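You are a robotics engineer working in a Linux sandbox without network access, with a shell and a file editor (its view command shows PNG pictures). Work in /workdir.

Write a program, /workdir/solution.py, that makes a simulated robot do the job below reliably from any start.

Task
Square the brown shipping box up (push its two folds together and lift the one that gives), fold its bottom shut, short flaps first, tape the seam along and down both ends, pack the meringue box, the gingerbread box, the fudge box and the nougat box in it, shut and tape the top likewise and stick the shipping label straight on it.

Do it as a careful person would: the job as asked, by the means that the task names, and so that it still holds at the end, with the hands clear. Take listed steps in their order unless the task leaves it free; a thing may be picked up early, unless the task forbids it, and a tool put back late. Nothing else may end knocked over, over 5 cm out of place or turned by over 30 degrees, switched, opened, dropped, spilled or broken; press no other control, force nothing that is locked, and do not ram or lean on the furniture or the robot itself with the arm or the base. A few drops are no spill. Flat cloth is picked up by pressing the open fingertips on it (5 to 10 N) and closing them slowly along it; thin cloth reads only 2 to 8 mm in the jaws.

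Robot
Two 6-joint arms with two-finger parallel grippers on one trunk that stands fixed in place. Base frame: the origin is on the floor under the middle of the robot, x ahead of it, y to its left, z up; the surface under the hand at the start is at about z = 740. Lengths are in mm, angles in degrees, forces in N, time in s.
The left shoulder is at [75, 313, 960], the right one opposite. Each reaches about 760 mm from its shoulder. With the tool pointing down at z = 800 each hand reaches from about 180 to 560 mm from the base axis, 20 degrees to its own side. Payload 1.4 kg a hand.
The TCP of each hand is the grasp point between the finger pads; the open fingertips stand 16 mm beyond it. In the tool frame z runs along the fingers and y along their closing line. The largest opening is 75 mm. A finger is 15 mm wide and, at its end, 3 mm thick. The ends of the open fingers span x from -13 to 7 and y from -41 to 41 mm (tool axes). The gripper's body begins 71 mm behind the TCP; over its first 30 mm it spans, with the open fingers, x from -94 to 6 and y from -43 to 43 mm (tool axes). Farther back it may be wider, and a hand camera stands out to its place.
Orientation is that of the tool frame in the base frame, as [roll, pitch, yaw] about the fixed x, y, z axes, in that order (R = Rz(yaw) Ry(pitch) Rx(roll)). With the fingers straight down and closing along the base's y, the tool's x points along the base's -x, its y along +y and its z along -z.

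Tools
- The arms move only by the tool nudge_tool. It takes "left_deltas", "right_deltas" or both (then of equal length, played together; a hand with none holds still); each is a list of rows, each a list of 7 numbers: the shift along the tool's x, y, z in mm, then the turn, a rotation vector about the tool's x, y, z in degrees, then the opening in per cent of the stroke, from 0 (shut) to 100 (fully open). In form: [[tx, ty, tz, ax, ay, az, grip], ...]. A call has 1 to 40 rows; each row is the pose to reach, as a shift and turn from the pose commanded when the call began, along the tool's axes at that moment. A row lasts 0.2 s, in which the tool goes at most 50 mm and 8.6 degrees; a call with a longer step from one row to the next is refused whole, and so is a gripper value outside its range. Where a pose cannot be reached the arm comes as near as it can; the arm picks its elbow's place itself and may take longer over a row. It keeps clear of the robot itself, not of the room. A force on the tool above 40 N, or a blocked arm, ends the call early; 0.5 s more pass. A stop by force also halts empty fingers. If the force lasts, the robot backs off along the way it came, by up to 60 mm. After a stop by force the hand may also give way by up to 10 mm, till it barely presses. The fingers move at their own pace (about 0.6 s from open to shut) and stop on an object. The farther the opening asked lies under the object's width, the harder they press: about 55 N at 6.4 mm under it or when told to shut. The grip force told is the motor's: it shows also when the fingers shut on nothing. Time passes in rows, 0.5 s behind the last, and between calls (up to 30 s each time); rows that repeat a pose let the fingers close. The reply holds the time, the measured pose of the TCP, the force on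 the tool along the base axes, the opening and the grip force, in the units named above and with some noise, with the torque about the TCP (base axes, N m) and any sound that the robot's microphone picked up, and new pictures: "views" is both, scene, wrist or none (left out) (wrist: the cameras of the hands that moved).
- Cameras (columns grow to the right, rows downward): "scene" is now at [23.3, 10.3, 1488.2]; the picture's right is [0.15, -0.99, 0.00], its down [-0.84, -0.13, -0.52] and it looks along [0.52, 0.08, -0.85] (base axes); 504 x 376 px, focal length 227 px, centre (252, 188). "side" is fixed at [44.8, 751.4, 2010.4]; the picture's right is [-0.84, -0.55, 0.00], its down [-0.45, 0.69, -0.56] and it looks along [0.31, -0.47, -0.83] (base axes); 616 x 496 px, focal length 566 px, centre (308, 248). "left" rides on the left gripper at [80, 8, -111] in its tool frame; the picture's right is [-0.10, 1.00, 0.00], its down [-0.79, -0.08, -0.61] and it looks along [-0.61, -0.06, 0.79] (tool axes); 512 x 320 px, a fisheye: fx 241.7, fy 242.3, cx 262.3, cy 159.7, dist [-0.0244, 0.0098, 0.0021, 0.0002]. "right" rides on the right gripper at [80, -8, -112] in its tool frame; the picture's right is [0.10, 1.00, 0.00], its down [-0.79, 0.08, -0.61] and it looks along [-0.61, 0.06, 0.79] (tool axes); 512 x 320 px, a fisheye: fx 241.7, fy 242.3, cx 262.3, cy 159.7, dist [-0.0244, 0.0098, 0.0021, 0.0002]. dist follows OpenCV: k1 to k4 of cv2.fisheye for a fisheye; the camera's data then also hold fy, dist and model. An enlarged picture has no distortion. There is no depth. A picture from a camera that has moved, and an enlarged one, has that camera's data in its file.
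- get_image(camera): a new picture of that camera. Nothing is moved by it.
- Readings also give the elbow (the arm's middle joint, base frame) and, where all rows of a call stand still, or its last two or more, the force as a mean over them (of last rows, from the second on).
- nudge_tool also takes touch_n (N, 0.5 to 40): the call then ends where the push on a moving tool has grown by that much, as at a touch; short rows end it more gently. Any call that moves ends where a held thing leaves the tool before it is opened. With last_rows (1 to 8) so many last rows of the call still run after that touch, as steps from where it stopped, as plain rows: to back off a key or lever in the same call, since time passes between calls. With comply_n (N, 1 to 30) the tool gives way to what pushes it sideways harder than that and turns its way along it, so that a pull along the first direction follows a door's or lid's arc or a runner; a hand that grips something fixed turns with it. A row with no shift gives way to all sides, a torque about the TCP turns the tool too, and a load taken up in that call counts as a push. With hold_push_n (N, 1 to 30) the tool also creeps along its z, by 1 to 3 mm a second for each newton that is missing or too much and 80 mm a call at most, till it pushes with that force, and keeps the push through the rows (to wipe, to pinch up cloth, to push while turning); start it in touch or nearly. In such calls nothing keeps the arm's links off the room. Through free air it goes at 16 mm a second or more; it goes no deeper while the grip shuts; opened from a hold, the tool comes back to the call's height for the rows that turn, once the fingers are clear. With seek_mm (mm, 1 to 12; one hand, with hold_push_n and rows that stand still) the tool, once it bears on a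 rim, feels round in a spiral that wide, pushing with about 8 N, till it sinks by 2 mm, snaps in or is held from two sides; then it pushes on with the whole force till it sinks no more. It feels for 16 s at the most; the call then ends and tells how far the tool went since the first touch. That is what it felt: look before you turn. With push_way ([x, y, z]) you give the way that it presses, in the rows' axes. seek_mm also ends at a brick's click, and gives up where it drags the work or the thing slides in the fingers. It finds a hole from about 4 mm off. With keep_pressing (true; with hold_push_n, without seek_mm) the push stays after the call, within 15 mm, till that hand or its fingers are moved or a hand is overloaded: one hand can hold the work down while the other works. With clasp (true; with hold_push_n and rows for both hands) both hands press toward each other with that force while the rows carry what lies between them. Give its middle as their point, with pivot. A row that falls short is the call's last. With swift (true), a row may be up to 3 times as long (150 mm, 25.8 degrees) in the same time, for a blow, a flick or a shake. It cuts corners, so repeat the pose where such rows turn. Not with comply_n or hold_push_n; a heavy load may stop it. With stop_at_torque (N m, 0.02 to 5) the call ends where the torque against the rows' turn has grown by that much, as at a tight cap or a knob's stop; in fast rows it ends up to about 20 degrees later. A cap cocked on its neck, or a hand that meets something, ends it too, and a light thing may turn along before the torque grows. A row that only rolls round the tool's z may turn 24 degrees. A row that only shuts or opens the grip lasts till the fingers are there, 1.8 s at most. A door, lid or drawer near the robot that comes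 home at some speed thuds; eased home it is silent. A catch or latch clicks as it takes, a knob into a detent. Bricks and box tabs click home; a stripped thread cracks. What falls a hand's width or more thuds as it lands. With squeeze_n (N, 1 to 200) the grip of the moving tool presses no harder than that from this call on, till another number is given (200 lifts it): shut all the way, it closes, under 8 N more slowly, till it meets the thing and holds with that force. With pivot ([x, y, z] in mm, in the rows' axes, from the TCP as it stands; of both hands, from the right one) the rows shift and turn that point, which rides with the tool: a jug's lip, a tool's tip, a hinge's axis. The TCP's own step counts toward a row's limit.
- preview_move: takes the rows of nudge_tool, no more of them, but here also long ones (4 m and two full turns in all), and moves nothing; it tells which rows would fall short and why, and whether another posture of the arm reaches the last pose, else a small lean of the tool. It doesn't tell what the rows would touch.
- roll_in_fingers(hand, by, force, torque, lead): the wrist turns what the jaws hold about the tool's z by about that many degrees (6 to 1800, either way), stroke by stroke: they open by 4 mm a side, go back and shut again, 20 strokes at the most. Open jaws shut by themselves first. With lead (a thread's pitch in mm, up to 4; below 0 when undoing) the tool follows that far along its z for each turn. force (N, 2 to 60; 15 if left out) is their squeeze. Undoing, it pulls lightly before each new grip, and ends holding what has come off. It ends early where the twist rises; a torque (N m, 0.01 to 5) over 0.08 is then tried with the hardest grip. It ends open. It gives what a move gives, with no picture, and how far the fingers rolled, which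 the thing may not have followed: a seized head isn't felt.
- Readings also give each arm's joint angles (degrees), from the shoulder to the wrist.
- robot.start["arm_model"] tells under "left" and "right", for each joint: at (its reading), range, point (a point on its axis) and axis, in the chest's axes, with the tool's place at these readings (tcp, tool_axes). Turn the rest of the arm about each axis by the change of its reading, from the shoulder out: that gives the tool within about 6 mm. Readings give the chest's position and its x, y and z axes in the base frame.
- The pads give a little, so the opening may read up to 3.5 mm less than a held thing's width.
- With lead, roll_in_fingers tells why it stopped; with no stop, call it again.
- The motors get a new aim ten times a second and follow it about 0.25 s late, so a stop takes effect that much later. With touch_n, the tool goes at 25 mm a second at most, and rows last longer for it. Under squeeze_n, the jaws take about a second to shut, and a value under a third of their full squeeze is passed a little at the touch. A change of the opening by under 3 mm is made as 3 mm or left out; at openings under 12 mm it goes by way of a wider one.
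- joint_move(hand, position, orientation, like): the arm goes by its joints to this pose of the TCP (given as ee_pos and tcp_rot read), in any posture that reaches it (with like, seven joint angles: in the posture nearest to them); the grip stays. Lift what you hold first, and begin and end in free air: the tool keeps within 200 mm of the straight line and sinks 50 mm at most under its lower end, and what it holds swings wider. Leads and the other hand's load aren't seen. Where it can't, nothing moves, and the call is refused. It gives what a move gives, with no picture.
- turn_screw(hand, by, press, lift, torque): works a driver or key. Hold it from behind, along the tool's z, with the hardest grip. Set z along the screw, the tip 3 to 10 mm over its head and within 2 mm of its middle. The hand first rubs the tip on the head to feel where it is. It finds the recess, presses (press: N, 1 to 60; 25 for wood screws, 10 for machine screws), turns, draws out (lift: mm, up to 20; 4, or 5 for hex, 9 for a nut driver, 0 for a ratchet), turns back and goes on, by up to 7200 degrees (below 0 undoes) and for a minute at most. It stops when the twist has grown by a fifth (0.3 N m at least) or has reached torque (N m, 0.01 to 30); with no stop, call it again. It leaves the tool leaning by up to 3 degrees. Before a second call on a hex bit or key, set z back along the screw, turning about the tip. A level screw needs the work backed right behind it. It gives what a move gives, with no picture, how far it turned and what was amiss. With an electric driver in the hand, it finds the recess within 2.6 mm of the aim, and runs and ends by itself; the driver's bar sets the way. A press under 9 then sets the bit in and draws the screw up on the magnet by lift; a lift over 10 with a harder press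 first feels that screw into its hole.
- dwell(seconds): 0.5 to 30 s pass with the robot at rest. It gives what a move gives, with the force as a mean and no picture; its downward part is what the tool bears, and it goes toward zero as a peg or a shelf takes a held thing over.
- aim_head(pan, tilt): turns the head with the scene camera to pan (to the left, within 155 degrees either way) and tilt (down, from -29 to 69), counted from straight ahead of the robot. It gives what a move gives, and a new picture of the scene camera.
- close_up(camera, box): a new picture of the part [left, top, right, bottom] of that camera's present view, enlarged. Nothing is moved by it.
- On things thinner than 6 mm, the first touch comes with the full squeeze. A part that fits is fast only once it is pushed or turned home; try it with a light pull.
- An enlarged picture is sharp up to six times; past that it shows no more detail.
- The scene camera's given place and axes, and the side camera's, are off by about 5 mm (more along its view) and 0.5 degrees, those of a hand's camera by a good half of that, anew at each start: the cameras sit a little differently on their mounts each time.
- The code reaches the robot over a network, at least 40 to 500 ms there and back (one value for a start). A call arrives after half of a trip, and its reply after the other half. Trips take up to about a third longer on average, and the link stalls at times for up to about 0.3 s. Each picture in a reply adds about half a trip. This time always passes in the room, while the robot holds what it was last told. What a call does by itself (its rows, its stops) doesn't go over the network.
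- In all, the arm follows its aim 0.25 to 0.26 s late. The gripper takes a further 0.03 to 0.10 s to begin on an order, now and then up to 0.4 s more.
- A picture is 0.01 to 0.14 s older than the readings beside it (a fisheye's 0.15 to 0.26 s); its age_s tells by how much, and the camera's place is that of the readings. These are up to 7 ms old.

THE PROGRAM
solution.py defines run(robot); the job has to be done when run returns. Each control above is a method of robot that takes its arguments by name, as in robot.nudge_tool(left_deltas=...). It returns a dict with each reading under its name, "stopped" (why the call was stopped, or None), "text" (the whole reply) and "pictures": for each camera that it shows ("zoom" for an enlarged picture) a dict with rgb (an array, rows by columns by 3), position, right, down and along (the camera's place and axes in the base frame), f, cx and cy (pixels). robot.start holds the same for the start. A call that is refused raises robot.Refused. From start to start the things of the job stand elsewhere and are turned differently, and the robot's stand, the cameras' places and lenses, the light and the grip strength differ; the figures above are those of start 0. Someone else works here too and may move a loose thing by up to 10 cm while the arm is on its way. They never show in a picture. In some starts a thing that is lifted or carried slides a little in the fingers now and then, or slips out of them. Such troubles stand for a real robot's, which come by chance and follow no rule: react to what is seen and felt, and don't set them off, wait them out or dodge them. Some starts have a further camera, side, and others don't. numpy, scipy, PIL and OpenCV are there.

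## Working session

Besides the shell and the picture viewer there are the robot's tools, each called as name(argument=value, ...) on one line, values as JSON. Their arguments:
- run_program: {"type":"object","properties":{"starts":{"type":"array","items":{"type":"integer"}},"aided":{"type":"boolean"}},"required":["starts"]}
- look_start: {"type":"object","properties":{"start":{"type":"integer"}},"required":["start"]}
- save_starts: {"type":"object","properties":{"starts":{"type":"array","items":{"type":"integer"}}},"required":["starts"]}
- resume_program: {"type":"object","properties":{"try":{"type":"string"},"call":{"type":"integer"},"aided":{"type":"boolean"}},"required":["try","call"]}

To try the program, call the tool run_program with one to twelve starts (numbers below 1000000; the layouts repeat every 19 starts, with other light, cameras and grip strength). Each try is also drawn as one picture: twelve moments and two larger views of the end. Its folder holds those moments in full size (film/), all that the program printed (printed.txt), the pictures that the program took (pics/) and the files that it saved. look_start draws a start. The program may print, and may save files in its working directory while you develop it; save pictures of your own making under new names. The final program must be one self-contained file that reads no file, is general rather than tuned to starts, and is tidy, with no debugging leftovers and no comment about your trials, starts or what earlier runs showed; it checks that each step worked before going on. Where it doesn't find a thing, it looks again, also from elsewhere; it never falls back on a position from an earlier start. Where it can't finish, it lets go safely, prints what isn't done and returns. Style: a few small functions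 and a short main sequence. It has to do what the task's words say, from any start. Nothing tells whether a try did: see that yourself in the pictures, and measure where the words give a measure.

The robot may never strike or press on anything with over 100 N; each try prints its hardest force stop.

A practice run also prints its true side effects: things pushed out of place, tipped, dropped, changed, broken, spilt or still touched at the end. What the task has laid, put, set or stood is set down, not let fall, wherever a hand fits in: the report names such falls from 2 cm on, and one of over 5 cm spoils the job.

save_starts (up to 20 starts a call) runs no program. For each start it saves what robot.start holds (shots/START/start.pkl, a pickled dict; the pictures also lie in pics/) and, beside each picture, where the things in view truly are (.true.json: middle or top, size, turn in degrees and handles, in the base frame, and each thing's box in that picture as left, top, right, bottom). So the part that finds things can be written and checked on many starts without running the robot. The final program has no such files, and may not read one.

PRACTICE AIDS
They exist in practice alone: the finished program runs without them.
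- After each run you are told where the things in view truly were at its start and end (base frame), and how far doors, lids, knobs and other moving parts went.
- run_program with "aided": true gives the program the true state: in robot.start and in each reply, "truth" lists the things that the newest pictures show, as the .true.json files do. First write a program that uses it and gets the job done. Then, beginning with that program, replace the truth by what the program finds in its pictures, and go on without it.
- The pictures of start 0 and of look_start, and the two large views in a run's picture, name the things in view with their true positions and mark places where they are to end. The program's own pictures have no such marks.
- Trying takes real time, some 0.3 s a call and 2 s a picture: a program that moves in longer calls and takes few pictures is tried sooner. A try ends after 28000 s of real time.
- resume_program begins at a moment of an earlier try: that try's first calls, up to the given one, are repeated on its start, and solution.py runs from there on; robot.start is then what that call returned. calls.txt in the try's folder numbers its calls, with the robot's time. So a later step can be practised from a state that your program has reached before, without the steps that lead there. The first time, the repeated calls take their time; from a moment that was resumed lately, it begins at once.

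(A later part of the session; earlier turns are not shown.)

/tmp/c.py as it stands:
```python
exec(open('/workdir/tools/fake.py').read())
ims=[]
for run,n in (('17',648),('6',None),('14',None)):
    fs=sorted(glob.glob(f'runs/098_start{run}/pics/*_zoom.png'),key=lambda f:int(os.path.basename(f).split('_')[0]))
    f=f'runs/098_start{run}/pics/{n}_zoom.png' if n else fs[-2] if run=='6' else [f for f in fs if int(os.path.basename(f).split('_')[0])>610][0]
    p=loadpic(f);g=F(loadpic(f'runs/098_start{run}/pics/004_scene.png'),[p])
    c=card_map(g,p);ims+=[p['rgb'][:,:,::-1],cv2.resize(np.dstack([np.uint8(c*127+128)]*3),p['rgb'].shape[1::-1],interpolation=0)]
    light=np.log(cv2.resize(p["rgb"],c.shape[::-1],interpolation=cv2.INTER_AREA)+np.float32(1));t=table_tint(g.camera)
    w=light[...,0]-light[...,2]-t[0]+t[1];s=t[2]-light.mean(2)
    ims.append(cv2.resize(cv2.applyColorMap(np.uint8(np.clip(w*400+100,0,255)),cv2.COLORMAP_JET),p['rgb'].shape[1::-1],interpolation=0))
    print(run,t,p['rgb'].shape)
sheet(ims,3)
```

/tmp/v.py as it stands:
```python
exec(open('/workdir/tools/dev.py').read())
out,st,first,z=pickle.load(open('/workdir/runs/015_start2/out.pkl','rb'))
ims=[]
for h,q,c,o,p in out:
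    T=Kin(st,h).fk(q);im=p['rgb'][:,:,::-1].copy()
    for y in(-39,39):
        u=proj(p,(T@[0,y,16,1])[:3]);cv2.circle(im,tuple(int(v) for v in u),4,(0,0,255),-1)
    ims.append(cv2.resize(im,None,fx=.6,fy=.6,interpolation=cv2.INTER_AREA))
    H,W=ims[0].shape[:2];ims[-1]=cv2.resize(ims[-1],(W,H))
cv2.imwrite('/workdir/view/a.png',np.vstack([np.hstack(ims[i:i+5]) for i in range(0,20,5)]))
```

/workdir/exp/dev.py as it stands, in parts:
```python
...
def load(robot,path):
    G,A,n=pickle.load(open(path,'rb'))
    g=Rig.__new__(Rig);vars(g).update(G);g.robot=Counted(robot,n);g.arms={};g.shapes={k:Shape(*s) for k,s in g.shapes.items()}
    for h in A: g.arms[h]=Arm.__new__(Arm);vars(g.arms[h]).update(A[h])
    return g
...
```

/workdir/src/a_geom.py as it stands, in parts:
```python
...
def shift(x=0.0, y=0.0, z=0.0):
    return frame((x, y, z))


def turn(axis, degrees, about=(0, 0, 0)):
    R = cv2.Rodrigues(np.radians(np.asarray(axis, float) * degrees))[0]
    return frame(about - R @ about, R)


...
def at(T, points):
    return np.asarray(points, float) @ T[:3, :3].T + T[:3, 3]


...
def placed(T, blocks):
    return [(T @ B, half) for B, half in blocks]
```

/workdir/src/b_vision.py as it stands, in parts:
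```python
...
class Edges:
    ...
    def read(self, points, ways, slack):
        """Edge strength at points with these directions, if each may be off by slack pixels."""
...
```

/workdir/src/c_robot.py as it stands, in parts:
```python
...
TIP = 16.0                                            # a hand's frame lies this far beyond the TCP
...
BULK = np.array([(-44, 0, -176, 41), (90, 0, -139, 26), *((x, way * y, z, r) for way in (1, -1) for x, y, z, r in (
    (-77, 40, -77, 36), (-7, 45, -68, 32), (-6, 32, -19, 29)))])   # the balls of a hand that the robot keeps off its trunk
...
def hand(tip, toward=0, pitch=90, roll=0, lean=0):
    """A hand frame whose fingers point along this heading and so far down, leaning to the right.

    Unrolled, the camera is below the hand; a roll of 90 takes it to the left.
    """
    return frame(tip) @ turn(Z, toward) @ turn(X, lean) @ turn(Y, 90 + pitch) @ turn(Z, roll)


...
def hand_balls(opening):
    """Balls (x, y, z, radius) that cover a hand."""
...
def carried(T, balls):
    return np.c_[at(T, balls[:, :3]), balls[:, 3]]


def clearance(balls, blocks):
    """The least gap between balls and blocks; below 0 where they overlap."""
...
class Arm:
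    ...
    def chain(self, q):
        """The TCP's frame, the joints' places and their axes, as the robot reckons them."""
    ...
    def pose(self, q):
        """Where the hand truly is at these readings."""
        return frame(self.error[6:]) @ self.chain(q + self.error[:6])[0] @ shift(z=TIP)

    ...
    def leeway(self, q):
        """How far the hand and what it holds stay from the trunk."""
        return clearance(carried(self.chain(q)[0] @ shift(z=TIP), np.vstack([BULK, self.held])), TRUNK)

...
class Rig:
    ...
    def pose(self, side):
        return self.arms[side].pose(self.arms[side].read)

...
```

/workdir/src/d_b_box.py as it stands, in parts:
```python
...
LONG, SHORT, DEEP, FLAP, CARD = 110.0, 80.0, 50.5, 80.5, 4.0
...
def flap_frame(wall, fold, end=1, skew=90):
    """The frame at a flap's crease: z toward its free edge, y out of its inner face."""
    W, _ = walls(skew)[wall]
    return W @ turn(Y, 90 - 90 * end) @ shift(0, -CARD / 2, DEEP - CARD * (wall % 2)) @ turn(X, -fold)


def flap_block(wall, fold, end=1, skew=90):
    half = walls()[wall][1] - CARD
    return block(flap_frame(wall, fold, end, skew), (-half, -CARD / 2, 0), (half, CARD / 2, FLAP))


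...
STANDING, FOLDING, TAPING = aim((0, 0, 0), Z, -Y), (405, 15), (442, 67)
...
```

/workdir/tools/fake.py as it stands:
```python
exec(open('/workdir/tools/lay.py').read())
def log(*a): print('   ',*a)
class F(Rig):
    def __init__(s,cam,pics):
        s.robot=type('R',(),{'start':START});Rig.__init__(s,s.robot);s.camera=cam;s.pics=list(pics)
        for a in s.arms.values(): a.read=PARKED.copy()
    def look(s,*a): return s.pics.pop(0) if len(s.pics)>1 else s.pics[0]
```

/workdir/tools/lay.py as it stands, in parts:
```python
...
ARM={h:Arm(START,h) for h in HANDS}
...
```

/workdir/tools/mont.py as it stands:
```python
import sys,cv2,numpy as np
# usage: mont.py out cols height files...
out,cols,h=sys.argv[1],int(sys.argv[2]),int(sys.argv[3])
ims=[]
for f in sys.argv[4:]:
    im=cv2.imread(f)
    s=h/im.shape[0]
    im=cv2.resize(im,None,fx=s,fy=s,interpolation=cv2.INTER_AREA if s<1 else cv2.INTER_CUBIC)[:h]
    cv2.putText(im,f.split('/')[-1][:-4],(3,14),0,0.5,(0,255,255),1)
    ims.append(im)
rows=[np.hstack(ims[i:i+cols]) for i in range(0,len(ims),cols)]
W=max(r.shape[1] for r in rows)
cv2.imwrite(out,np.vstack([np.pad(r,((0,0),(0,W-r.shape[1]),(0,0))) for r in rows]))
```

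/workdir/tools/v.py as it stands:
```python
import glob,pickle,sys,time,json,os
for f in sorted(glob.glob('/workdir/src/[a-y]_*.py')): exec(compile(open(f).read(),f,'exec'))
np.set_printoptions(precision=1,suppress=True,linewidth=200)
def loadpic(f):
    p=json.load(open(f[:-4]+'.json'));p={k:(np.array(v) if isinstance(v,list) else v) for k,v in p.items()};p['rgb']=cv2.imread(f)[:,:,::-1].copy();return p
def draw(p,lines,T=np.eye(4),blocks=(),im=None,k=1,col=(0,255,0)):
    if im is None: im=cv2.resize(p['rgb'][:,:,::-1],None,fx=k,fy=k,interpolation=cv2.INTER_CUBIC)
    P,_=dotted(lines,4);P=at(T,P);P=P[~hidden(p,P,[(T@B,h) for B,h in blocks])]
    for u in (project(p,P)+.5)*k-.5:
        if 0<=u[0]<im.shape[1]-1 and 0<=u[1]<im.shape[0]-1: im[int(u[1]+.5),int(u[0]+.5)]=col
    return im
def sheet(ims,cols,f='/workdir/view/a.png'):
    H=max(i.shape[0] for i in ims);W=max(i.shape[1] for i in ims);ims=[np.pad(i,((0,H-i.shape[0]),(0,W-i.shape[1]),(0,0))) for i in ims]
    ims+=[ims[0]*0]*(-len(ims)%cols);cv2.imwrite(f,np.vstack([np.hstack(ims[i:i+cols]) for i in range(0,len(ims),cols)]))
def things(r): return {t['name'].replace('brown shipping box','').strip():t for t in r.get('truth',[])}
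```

```bash
cd /workdir; grep -hE -B1 -A2 "^STOP" runs/098_start*/log.txt | cut -c1-420 | head -90
```

```text
#337 miss! | bbf=41 bw=88 fbf=63 ftf=13 lbf=93 lw=92 rbf=89 | in [439.0, -6.0, 920.0] -21.0 | tips [348.6 -15.4 928.4] [ 596.1  -51.5 1082.6] | F [-3  0 15] [ 7 -2 -9]
STOP stopped in row 4 (left hand): the held thing left the tool; the commanded pose is now the measured one [] [(array([46.9, 18.8, 92.9, 38.7, 95.1, 24.8]), array([ 0.1, -0.8,  0.1, -0.8, -0.3,  0.2]), [0.3, 0.2, 0.5])]
MISS tape stopped in row 4 (left hand): the held thing left the tool; the commanded pose is now the measured one
   gun [ 603.5  -66.6 1130.3] [536.9 -45.5 909.5] box [443.5  -9.2 871. ] [{'centre': [616.0, -78.0, 1043.0], 'yaw': 168.0, 'tilt': 89, 'handles': [[613.0, -75.0, 1138.0]]}]
--
UNREACH 2 right 13 [ 7.6 50.4 13.  35.6 28.6  1.1]
STOP None ['right hand out of reach, approached as far as the arm can: row 1 (row 1: the arm is stretched; short by 27.0 mm and 7.0 degrees)'] [(array([-42.,   0.,  95.,  75.,  90.,   0.]), array([-49.6, -53.6,  78.3,  40.6,  61.4,  -0.5]), [-1.1, 0.5, -5.4])]
MISS tape an arm can't get there
GAVE UP
--
#408 miss! | bbf=40 bw=88 fbf=42 ftf=8 lbf=124 lw=92 rbf=89 | in [448.0, 9.0, 916.0] -36.0 | tips [342.    9.7 901.5] [ 592.1  -82.  1083.6] | F [-5  2 21] [  5  -4 -12]
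STOP None ["left hand out of reach, approached as far as the arm can: row 1 (row 1: the arm can't take that pose from this posture; short by 0.0 mm and 3.0 degrees)"] [(array([45.3, 18.1, 97.4, 41. , 92.1, 14.5]), array([ 0.1,  1.5,  0.9,  1.4, -0.2,  0.1]), [-0.1, 0.5, 1.4])]
MISS tape an arm can't get there
   gun [ 598.5  -95.1 1130.1] [534.9 -64.  909.7] box [438.3 -16.8 871. ] [{'centre': [606.0, -102.0, 1042.0], 'yaw': 158.0, 'tilt': 89, 'handles': [[603.0, -100.0, 1137.0]]}]
--
#364 miss! | bbf=90 bw=91 fbf=90 lbf=90 lw=89 rbf=90 | in [443.0, -12.0, 916.0] -24.0 | tips [362.6   4.7 919.2] [ 611.4  -91.7 1087.5] | F [-4  3 22] [  7  -2 -10]
STOP None ["left hand out of reach, approached as far as the arm can: row 1 (row 1: the arm can't take that pose from this posture; short by 0.0 mm and 3.0 degrees)"] [(array([ 47.9,  15.7,  96.7,  38.5, 100.9,  22.1]), array([-0.1,  1.9,  1. ,  0.6, -1.1,  0.9]), [-0.2, 0.3, 3.1])]
MISS tape an arm can't get there
   gun [ 617.9 -105.6 1133.3] [552.6 -78.  912.9] box [439.6 -25.6 871. ] [{'centre': [620.0, -106.0, 1039.0], 'yaw': 159.0, 'tilt': 89, 'handles': [[619.0, -105.0, 1134.0]]}]
--
confirm shipping box [0.4 1.2] 0.53 [0.4 1.1] 0.53
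STOP stopped in row 4 (left hand): the held thing left the tool; the commanded pose is now the measured one [] [(array([43.7, 13.8, 99.4, 37.4, 98.4, 15.4]), array([-0.7,  7.1,  5.1,  5.5,  7.1, -1.7]), [0.6, -0.5, 0.7])]
MISS tape stopped in row 4 (left hand): the held thing left the tool; the commanded pose is now the measured one
   gun [ 630.1 -115.8 1144.2] [564.5 -88.5 923.9] box [432.  -13.6 871. ] [{'centre': [643.0, -115.0, 1052.0], 'yaw': 165.0, 'tilt': 88, 'handles': [[642.0, -111.0, 1147.0]]}]
--
route right 17 (0, 28) 14.036989791692434 16.15221844383754
STOP None ["right hand out of reach, approached as far as the arm can: row 16 (row 16: the arm can't take that pose from this posture; short by 13.0 mm and 1.0 degrees)"] [(array([-42.,   0.,  95.,  75.,  90.,   0.]), array([-77.7,  27.3,  -3.6,  63.3,  -8.8,  16.7]), [1.8, -1.1, -8.3])]
MISS tape an arm can't get there
   gun [ 129.  -166.7 1539.1] [ 269.5  -35.5 1410. ] box [440.2 -27.  871. ] [{'centre': [195.0, -150.0, 1502.0], 'yaw': 33.0, 'tilt': 143, 'handles': [[117.0, -183.0, 1545.0]]}]
--
confirm fudge box [ 8.6 -1.8] 0.9 [ 8.8 -1.7] 0.91
STOP stopped in row 2 (right hand): the force on the tool passed its limit at 43 N (the readings are from after the stop) (hand on the robot's body); the commanded pose is now the measured one [] [(array([-20.6,  -1. , 157.2, -10.5,  96.5,   9.8]), array([  0.2,   2.8,   3.2, -17.9,  -0.9,   0.8]), [1.4, 0.3, 3.7])]
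MISS pack stopped in row 2 (right hand): the force on the tool passed its limit at 43 N (the readings are from after the stop) (hand on the robot's body); the commanded pose is now the measured one
#758 miss! | lw=89 | in [418.0, -10.0, 748.0] 104.0 | tips [262.5 477.2 996.1] [ 301.8 -404.8  782.4] | F [0 0 1] [ 0 -1  1]
```

```bash
cd /workdir; sed -i "s#loadpic(f'runs/098_start{run}/pics/004_scene.png')#loadpic(sorted(glob.glob(f'runs/098_start{run}/pics/0*_scene.png'))[-1])#" /tmp/c.py; python3 /tmp/c.py; cat tools/lay.py | head -30; python3 -c "
exec(open('/workdir/tools/lay.py').read())
print(ARM['left'].limits if isinstance(ARM,dict) else ARM)"
```

```text
17 [ 0.1 -0.2  5. ] (376, 504, 3)
6 [ 0.1 -0.2  5. ] (376, 504, 3)
14 [ 0.1 -0.2  5.1] (496, 616, 3)
exec(open('/workdir/tools/v.py').read())
def log(*a): pass
FL={0:(466,5,-29),1:(478,100,0),2:(366,55,7),3:(444,-25,11),4:(378,-50,0),5:(374,-71,28),6:(359,-114,-29),7:(514,104,-13),8:(426,-157,13),9:(438,53,-34),10:(271,66,8),11:(428,50,0),12:(447,-40,16),13:(347,32,-1),14:(466,-9,17),15:(428,50,0),16:(486,-31,-4),17:(469,-58,16),18:(378,50,0)}
def truth(n):
    T={}
    for f in glob.glob(f'/workdir/shots/{n}/pics/*.true.json'):
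        d=json.load(open(f))
        for t in (d if isinstance(d,list) else d['things']): T[t['name']]=t
    return T
START=pickle.load(open('/workdir/shots/1/start.pkl','rb'))
ARM={h:Arm(START,h) for h in HANDS}
def bench(n): return shift(*FL[n][:2],TABLE)@turn(Z,FL[n][2])
[[-147.  -87.    3.  -87.    3. -117.]
 [ 172.  117.  174.   87.  177.  117.]]
```

View /workdir/view/a.png

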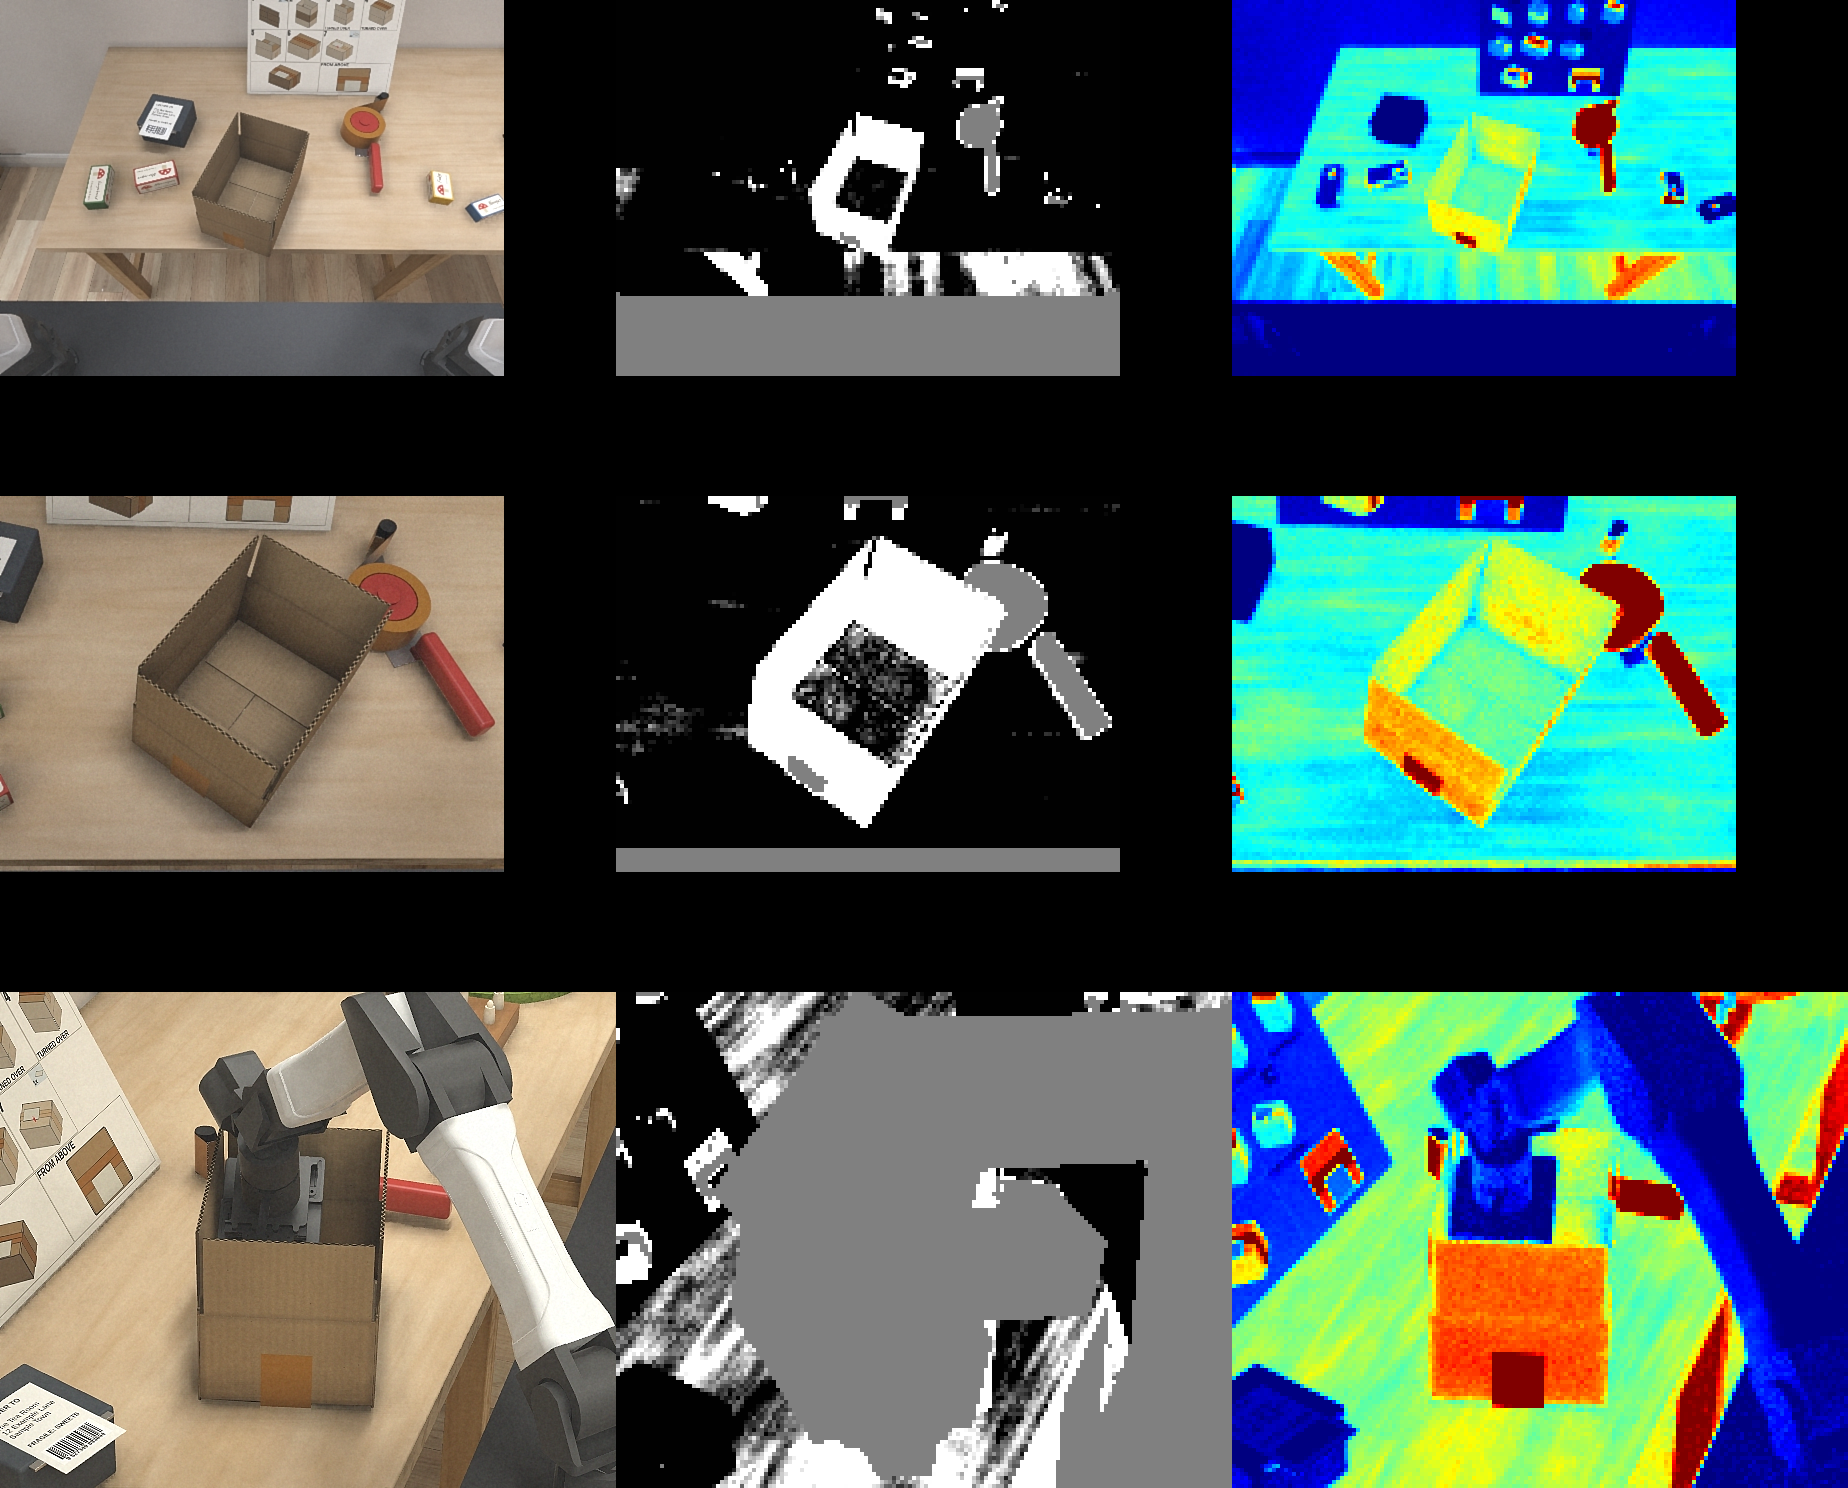

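```bash
cd /workdir; grep -B12 -A3 "hand on the robot" runs/098_start9/log.txt | cut -c1-200; cat > /tmp/a.py <<'E'
exec(open('/workdir/tools/lay.py').read())
a=ARM['right'];a.error=np.load('/workdir/cache/9_right.npy');print(a.error)
for q in ([-20.6,-1.,157.2,-10.5,96.5,9.8],np.array([-20.6,-1.,157.2,-10.5,96.5,9.8])-[.2,2.8,3.2,-17.9,-.9,.8]):
    q=np.array(q);T=a.pose(q);print(T[:3,3],np.degrees(np.arcsin(-T[2,2])),a.leeway(q),carried(T,BULK)[:2],carried(a.chain(q)[0]@shift(z=TIP),BULK)[:2])
# fold_short clearances
seat=shift(405,0,871)@turn(Z,15)
for side,wall,lean,ps in (("left",3,-26,(60,64,68,72)),("right",1,26,(56,60,64,68))):
  for pitch in ps:
    out=[]
    for dx in (-16,-12,-8,-4,0,4):
        c=[99,99]
        for angle in (0,20,45,75,90,105,120,136):
            T=seat@shift(dx)@hand(at(STANDING@flap_frame(wall,angle),(0,-CARD,58)),0,pitch,lean=lean)
            for k,w in enumerate((0,2)):
                c[k]=min(c[k],clearance(carried(T,hand_balls(0)),placed(seat@STANDING,[flap_block(w,0)])))
        out.append('%d:%.0f/%.0f'%(dx,*c))
    print(side,pitch,*out)
E
python3 /tmp/a.py
```

```text
easiest 1 [57, 0, 180] 0.1
confirm gingerbread box [-2.6  2.7] 0.83 [-2.5  2.6] 0.83
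easiest 0 0 0.0
confirm shipping box [ 0.8 -0.7] 0.55 [ 0.9 -0.8] 0.55
#744 down! 2.9 | bbf=90 bw=91 fbf=90 lbf=90 lw=89 rbf=90 | in [419.0, -8.0, 748.0] 104.0 | tips [407.7 -84.1 765.9] [ 265.2 -482.7 1004.8] | F [-1  0  4] [-1  1  0]
== 12 pack call 747 t=1368 19:10
search (0, 0, 0, 0) [416.1 -11.7 792.5] 14.3 0.51 0.62 (0, 0, 0, 0):1.51
flaps (0, 0, 0, 0) [416.3 -11.8 792.5] 14.3 0.53
easiest 0 -5 0.0
found fudge box [ 318.6 -413.6  740. ] 149.1 0.56 0.85
easiest 1 [57, 0, 180] 0.1
confirm fudge box [ 8.6 -1.8] 0.9 [ 8.8 -1.7] 0.91
STOP stopped in row 2 (right hand): the force on the tool passed its limit at 43 N (the readings are from after the stop) (hand on the robot's body); the commanded pose is now the measured one [] [(ar
MISS pack stopped in row 2 (right hand): the force on the tool passed its limit at 43 N (the readings are from after the stop) (hand on the robot's body); the commanded pose is now the measured one
#758 miss! | lw=89 | in [418.0, -10.0, 748.0] 104.0 | tips [262.5 477.2 996.1] [ 301.8 -404.8  782.4] | F [0 0 1] [ 0 -1  1]
search (0, 0, 0, 0) [416.4 -11.7 792.5] 14.4 0.53 0.63 (0, 0, 0, 0):1.53
flaps (0, 0, 0, 0) [416.3 -11.8 792.5] 14.4 0.53
[ 0.2 -0.1  0.2  1.5 -1.3 -1.6  6.2 -5.4 -0.5]
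[ 315.4 -409.6  784.1] 56.96480608297925 7.463513172804909 [[ 264.3 -380.   955.7   41. ]
 [ 184.6 -333.7  851.6   26. ]] [[ 260.3 -376.2  957.8   41. ]
 [ 185.5 -328.3  850.8   26. ]]
[ 272.3 -398.1  785.1] 68.38567131270246 1.3832493920298212 [[ 256.9 -378.1  964.7   41. ]
 [ 158.  -326.9  881.5   26. ]] [[ 253.  -374.3  966.5   41. ]
 [ 158.4 -321.2  879.6   26. ]]
left 60 -16:2/49 -12:5/45 -8:8/41 -4:7/37 0:4/33 4:0/29
left 64 -16:9/42 -12:8/38 -8:5/34 -4:2/30 0:-1/26 4:-2/22
left 68 -16:7/34 -12:5/30 -8:3/26 -4:2/22 0:3/18 4:3/14
left 72 -16:7/26 -12:7/22 -8:7/18 -4:4/14 0:1/10 4:-1/6
right 56 -16:-7/57 -12:-4/53 -8:-1/49 -4:2/45 0:5/41 4:7/37
right 60 -16:2/49 -12:5/45 -8:8/41 -4:7/37 0:4/33 4:0/29
right 64 -16:9/42 -12:8/38 -8:5/34 -4:2/30 0:-1/26 4:-2/22
right 68 -16:7/34 -12:5/30 -8:3/26 -4:2/22 0:3/18 4:3/14
```

```bash
cd /workdir; grep -E "^#.*(f30|f90|f120|held!|miss)|^flaps|MISS|^==" runs/098_start7/log.txt | sed -n 1,40p | cut -c1-220; ls runs/098_start7/s | tr '\n' ' '
```

```text
== 0 look_round call 0 t=0 18:35
== 1 calibrate call 17 t=6 18:36
== 2 calibrate call 17 t=6 18:36
== 3 square_up call 17 t=6 18:36
#75 held! | bw=142 fbf=2 lw=38 rw=38 | in [445.0, 194.0, 824.0] -89.0 | tips [349.9 180.2 740. ] [435.4 -14.4 843.7] | F [-5  0 23] [-2 -9  0]
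#113 held! | bw=45 lw=135 rw=135 | in [444.0, 53.0, 824.0] -91.0 | tips [ 259.9  484.7 1002.1] [469.   78.9 859. ] | F [ 1  0 -2] [4 0 8]
== 4 stand_up call 118 t=244 18:42
flaps (0, 0, 3, 0) [414.4  22.6 871. ] 16.8 0.44
== 5 fold_short call 146 t=311 18:43
flaps (0, 0, 3, 0) [414.5  22.9 871. ] 16.9 0.44
#171 held! | bw=92 lbf=104 lw=88 rbf=132 rw=88 | in [418.0, 21.0, 916.0] -74.0 | tips [403.8  71.8 902.2] [433.7 -41.4 878.1] | F [ 2 -7 20] [2 3 5]
flaps (0, 78, 0, 63) [418.1  25.3 871. ] 13.4 0.49
MISS fold_short the short flaps don't stay in
#177 miss! | lw=88 | in [417.0, 21.0, 916.0] -75.0 | tips [260.1 484.9 999.8] [ 255.9 -495.9 1003.8] | F [-3 -3 -3] [ 5 -5  4]
flaps (0, 78, 0, 63) [417.2  25.  871. ] 13.7 0.49
#197 held! | bw=92 lbf=135 lw=88 rbf=131 rw=88 | in [417.0, 21.0, 916.0] -75.0 | tips [402.3  92.  879.2] [434.1 -39.6 878.5] | F [ 1 -3  6] [-1  2  4]
flaps (0, 78, 3, 87) [417.3  25.2 871. ] 13.4 0.49
== 6 fold_long call 202 t=447 18:47
flaps (0, 78, 0, 87) [416.6  25.  871. ] 13.3 0.49
flaps (0, 86, 42, 86) [418.8  24.9 871. ] 13.0 0.49
flaps (33, 88, 42, 88) [443.5  31.7 871. ] 67.3 0.5
== 7 tape call 270 t=617 18:50
flaps (33, 88, 42, 88) [443.5  31.9 871. ] 67.3 0.52
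MISS tape the gun isn't in the fingers
#313 miss! | bbf=41 bw=91 fbf=31 lbf=87 lw=89 rbf=88 rw=89 | in [443.0, 26.0, 916.0] -22.0 | tips [ 316.   -10.8 1134.3] [ 373.7  -11.3 1136.8] | F [ 0 12 -1] [  0 -11  -6]
flaps (33, 88, 42, 88) [443.   32.1 871. ] 67.3 0.52
MISS tape the gun isn't in the fingers
#341 miss! | bbf=41 bw=91 fbf=31 lbf=87 lw=89 rbf=88 rw=89 | in [443.0, 26.0, 916.0] -22.0 | tips [ 305.6    9.1 1131.3] [ 355.2  -14.  1130.5] | F [ 5 -2  1] [ 3  1 -3]
flaps (33, 88, 42, 88) [443.5  31.8 871. ] 67.2 0.51
MISS tape the gun isn't in the fingers
== None withdraw call 369 t=839 18:56
#370 miss! | bbf=41 bw=91 fbf=31 lbf=87 lw=89 rbf=88 rw=89 | in [443.0, 26.0, 916.0] -22.0 | tips [ 326.5    2.8 1134.5] [ 357.5  -28.  1130.1] | F [0 1 4] [-4 -1 -2]
== 8 put_gun call 377 t=865 18:57
MISS put_gun the gun can't be made out in the hand
#381 miss! | bbf=41 bw=91 fbf=31 lbf=87 lw=89 rbf=88 rw=89 | in [443.0, 26.0, 916.0] -22.0 | tips [ 261.9  484.2 1002.8] [ 356.8  -29.9 1131.9] | F [-3 -3 -4] [ 1 -1 -1]
MISS put_gun the gun can't be made out in the hand
#388 miss! | bbf=41 bw=91 fbf=31 lbf=87 lw=89 rbf=88 rw=89 | in [443.0, 26.0, 916.0] -22.0 | tips [ 262.2  485.1 1003.7] [ 355.3  -29.7 1129. ] | F [-4 -3 -3] [-4 -1 -3]
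MISS put_gun the gun can't be made out in the hand
0033.png 0075.png 0113.png 0136.png 0141.png 0171.png 0177.png 0197.png 0255.png 0264.png 0313.png 0341.png 0370.png 0381.png 0388.png 
```

```bash
cd /workdir; python3 tools/mont.py view/a.png 3 520 runs/098_start7/s/0171.png runs/098_start7/s/0197.png $(grep -E "held! .*lbf" runs/098_start17/log.txt | head -1 | sed -E 's/^#([0-9]+).*/\1/' | xargs printf 'runs/098_start17/s/%04d.png'); grep -hE "held! .*(lbf|ltf)" runs/098_start*/log.txt | cut -c1-200
```

```text
#166 held! | bw=91 lbf=136 lw=89 rbf=134 rw=89 | in [418.0, -7.0, 916.0] -75.0 | tips [389.1  62.3 875.7] [418.4 -66.5 872.9] | F [ 3 -8  7] [-1  4  4]
#172 held! | bw=92 lbf=135 lw=88 rbf=133 rw=88 | in [413.0, -2.0, 916.0] -75.0 | tips [393.6  61.4 877.3] [427.5 -69.9 877.7] | F [ 0 -3  6] [-2  3  7]
#235 held! | bw=91 lbf=136 lw=89 rbf=133 rw=89 | in [413.0, -5.0, 916.0] -78.0 | tips [386.4  59.8 876. ] [418.9 -74.3 878.8] | F [ 2 -2  4] [-3  2  9]
#159 held! | bw=92 lbf=135 lw=88 rbf=133 rw=88 | in [412.0, -12.0, 916.0] -74.0 | tips [388.1  51.3 876. ] [422.9 -79.6 875.5] | F [ 0 -5  8] [-1  5  5]
#707 held! | bbf=90 bw=91 fbf=90 lbf=90 ltf=127 lw=89 rbf=90 rtf=135 rw=89 | in [409.0, -8.0, 748.0] 105.0 | tips [384.   58.7 798.3] [419.9 -68.3 801.4] | F [ 0 -2  7] [-3  2  8]
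#170 held! | bw=92 lbf=102 lw=88 rbf=132 rw=88 | in [414.0, -15.0, 916.0] -76.0 | tips [403.1  27.4 902.5] [429.6 -85.2 878.4] | F [ 1 -7 17] [-2  3  6]
#194 held! | bw=92 lbf=135 lw=88 rbf=133 rw=88 | in [414.0, -20.0, 916.0] -76.0 | tips [397.9  44.1 877.8] [429.3 -86.5 873.1] | F [ 1 -3  4] [-1  4  7]
#230 held! | bw=92 lbf=136 lw=88 rbf=133 rw=88 | in [411.0, 0.0, 916.0] -74.0 | tips [386.9  61.4 876.8] [422.6 -70.5 877.6] | F [ 2 -4  5] [-2  2  6]
#794 held! | bbf=90 bw=91 fbf=90 lbf=90 ltf=127 lw=89 rbf=90 rtf=135 rw=89 | in [409.0, -10.0, 748.0] 105.0 | tips [381.9  54.4 797. ] [421.5 -71.9 802.5] | F [-1 -3  8] [-2  2  9]
#168 held! | bw=93 lbf=136 lw=87 rbf=132 rw=87 | in [421.0, -16.0, 916.0] -75.0 | tips [397.6  46.4 874.9] [431.1 -83.3 876. ] | F [ 0 -4  7] [-2  3  5]
#709 held! | bbf=90 bw=91 fbf=90 lbf=90 ltf=127 lw=89 rbf=90 rtf=136 rw=89 | in [412.0, -7.0, 748.0] 104.0 | tips [382.7  58.3 797.4] [421.4 -69.9 802.7] | F [-2 -2  8] [-3  2  7]
#235 held! | bw=92 lbf=135 lw=88 rbf=133 rw=88 | in [428.0, 0.0, 916.0] -75.0 | tips [393.6  56.1 874.9] [423.5 -73.  876.9] | F [ 1 -4  5] [-3  3  7]
#169 held! | bw=92 lbf=136 lw=88 rbf=133 rw=88 | in [417.0, -42.0, 916.0] -76.0 | tips [396.   32.2 877.9] [428.8 -99.1 877. ] | F [ 2 -5  4] [-2  3  7]
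#171 held! | bw=92 lbf=104 lw=88 rbf=132 rw=88 | in [418.0, 21.0, 916.0] -74.0 | tips [403.8  71.8 902.2] [433.7 -41.4 878.1] | F [ 2 -7 20] [2 3 5]
#197 held! | bw=92 lbf=135 lw=88 rbf=131 rw=88 | in [417.0, 21.0, 916.0] -75.0 | tips [402.3  92.  879.2] [434.1 -39.6 878.5] | F [ 1 -3  6] [-1  2  4]
#165 held! | bw=92 lbf=137 lw=88 rbf=134 rw=88 | in [414.0, -50.0, 916.0] -76.0 | tips [389.5  18.  874.2] [ 426.4 -119.4  877. ] | F [ 4 -5  3] [-1  2  6]
#195 held! | bw=92 lbf=131 lw=88 rbf=133 rw=88 | in [415.0, -49.0, 916.0] -76.0 | tips [391.8  14.9 879.6] [ 430.8 -116.7  878.4] | F [ 3 -6  1] [-1  2  6]
#226 held! | bw=92 lbf=131 lw=88 rbf=132 rw=88 | in [414.0, -49.0, 916.0] -76.0 | tips [391.1  15.  879.6] [ 428.9 -115.9  877.5] | F [ 3 -4  3] [-2  2  4]
#299 held! | bw=92 lbf=137 lw=88 rbf=132 rw=88 | in [416.0, -14.0, 916.0] -76.0 | tips [393.4  46.9 874.9] [429.1 -83.1 878.9] | F [ 3 -4  2] [-2  4  7]
```

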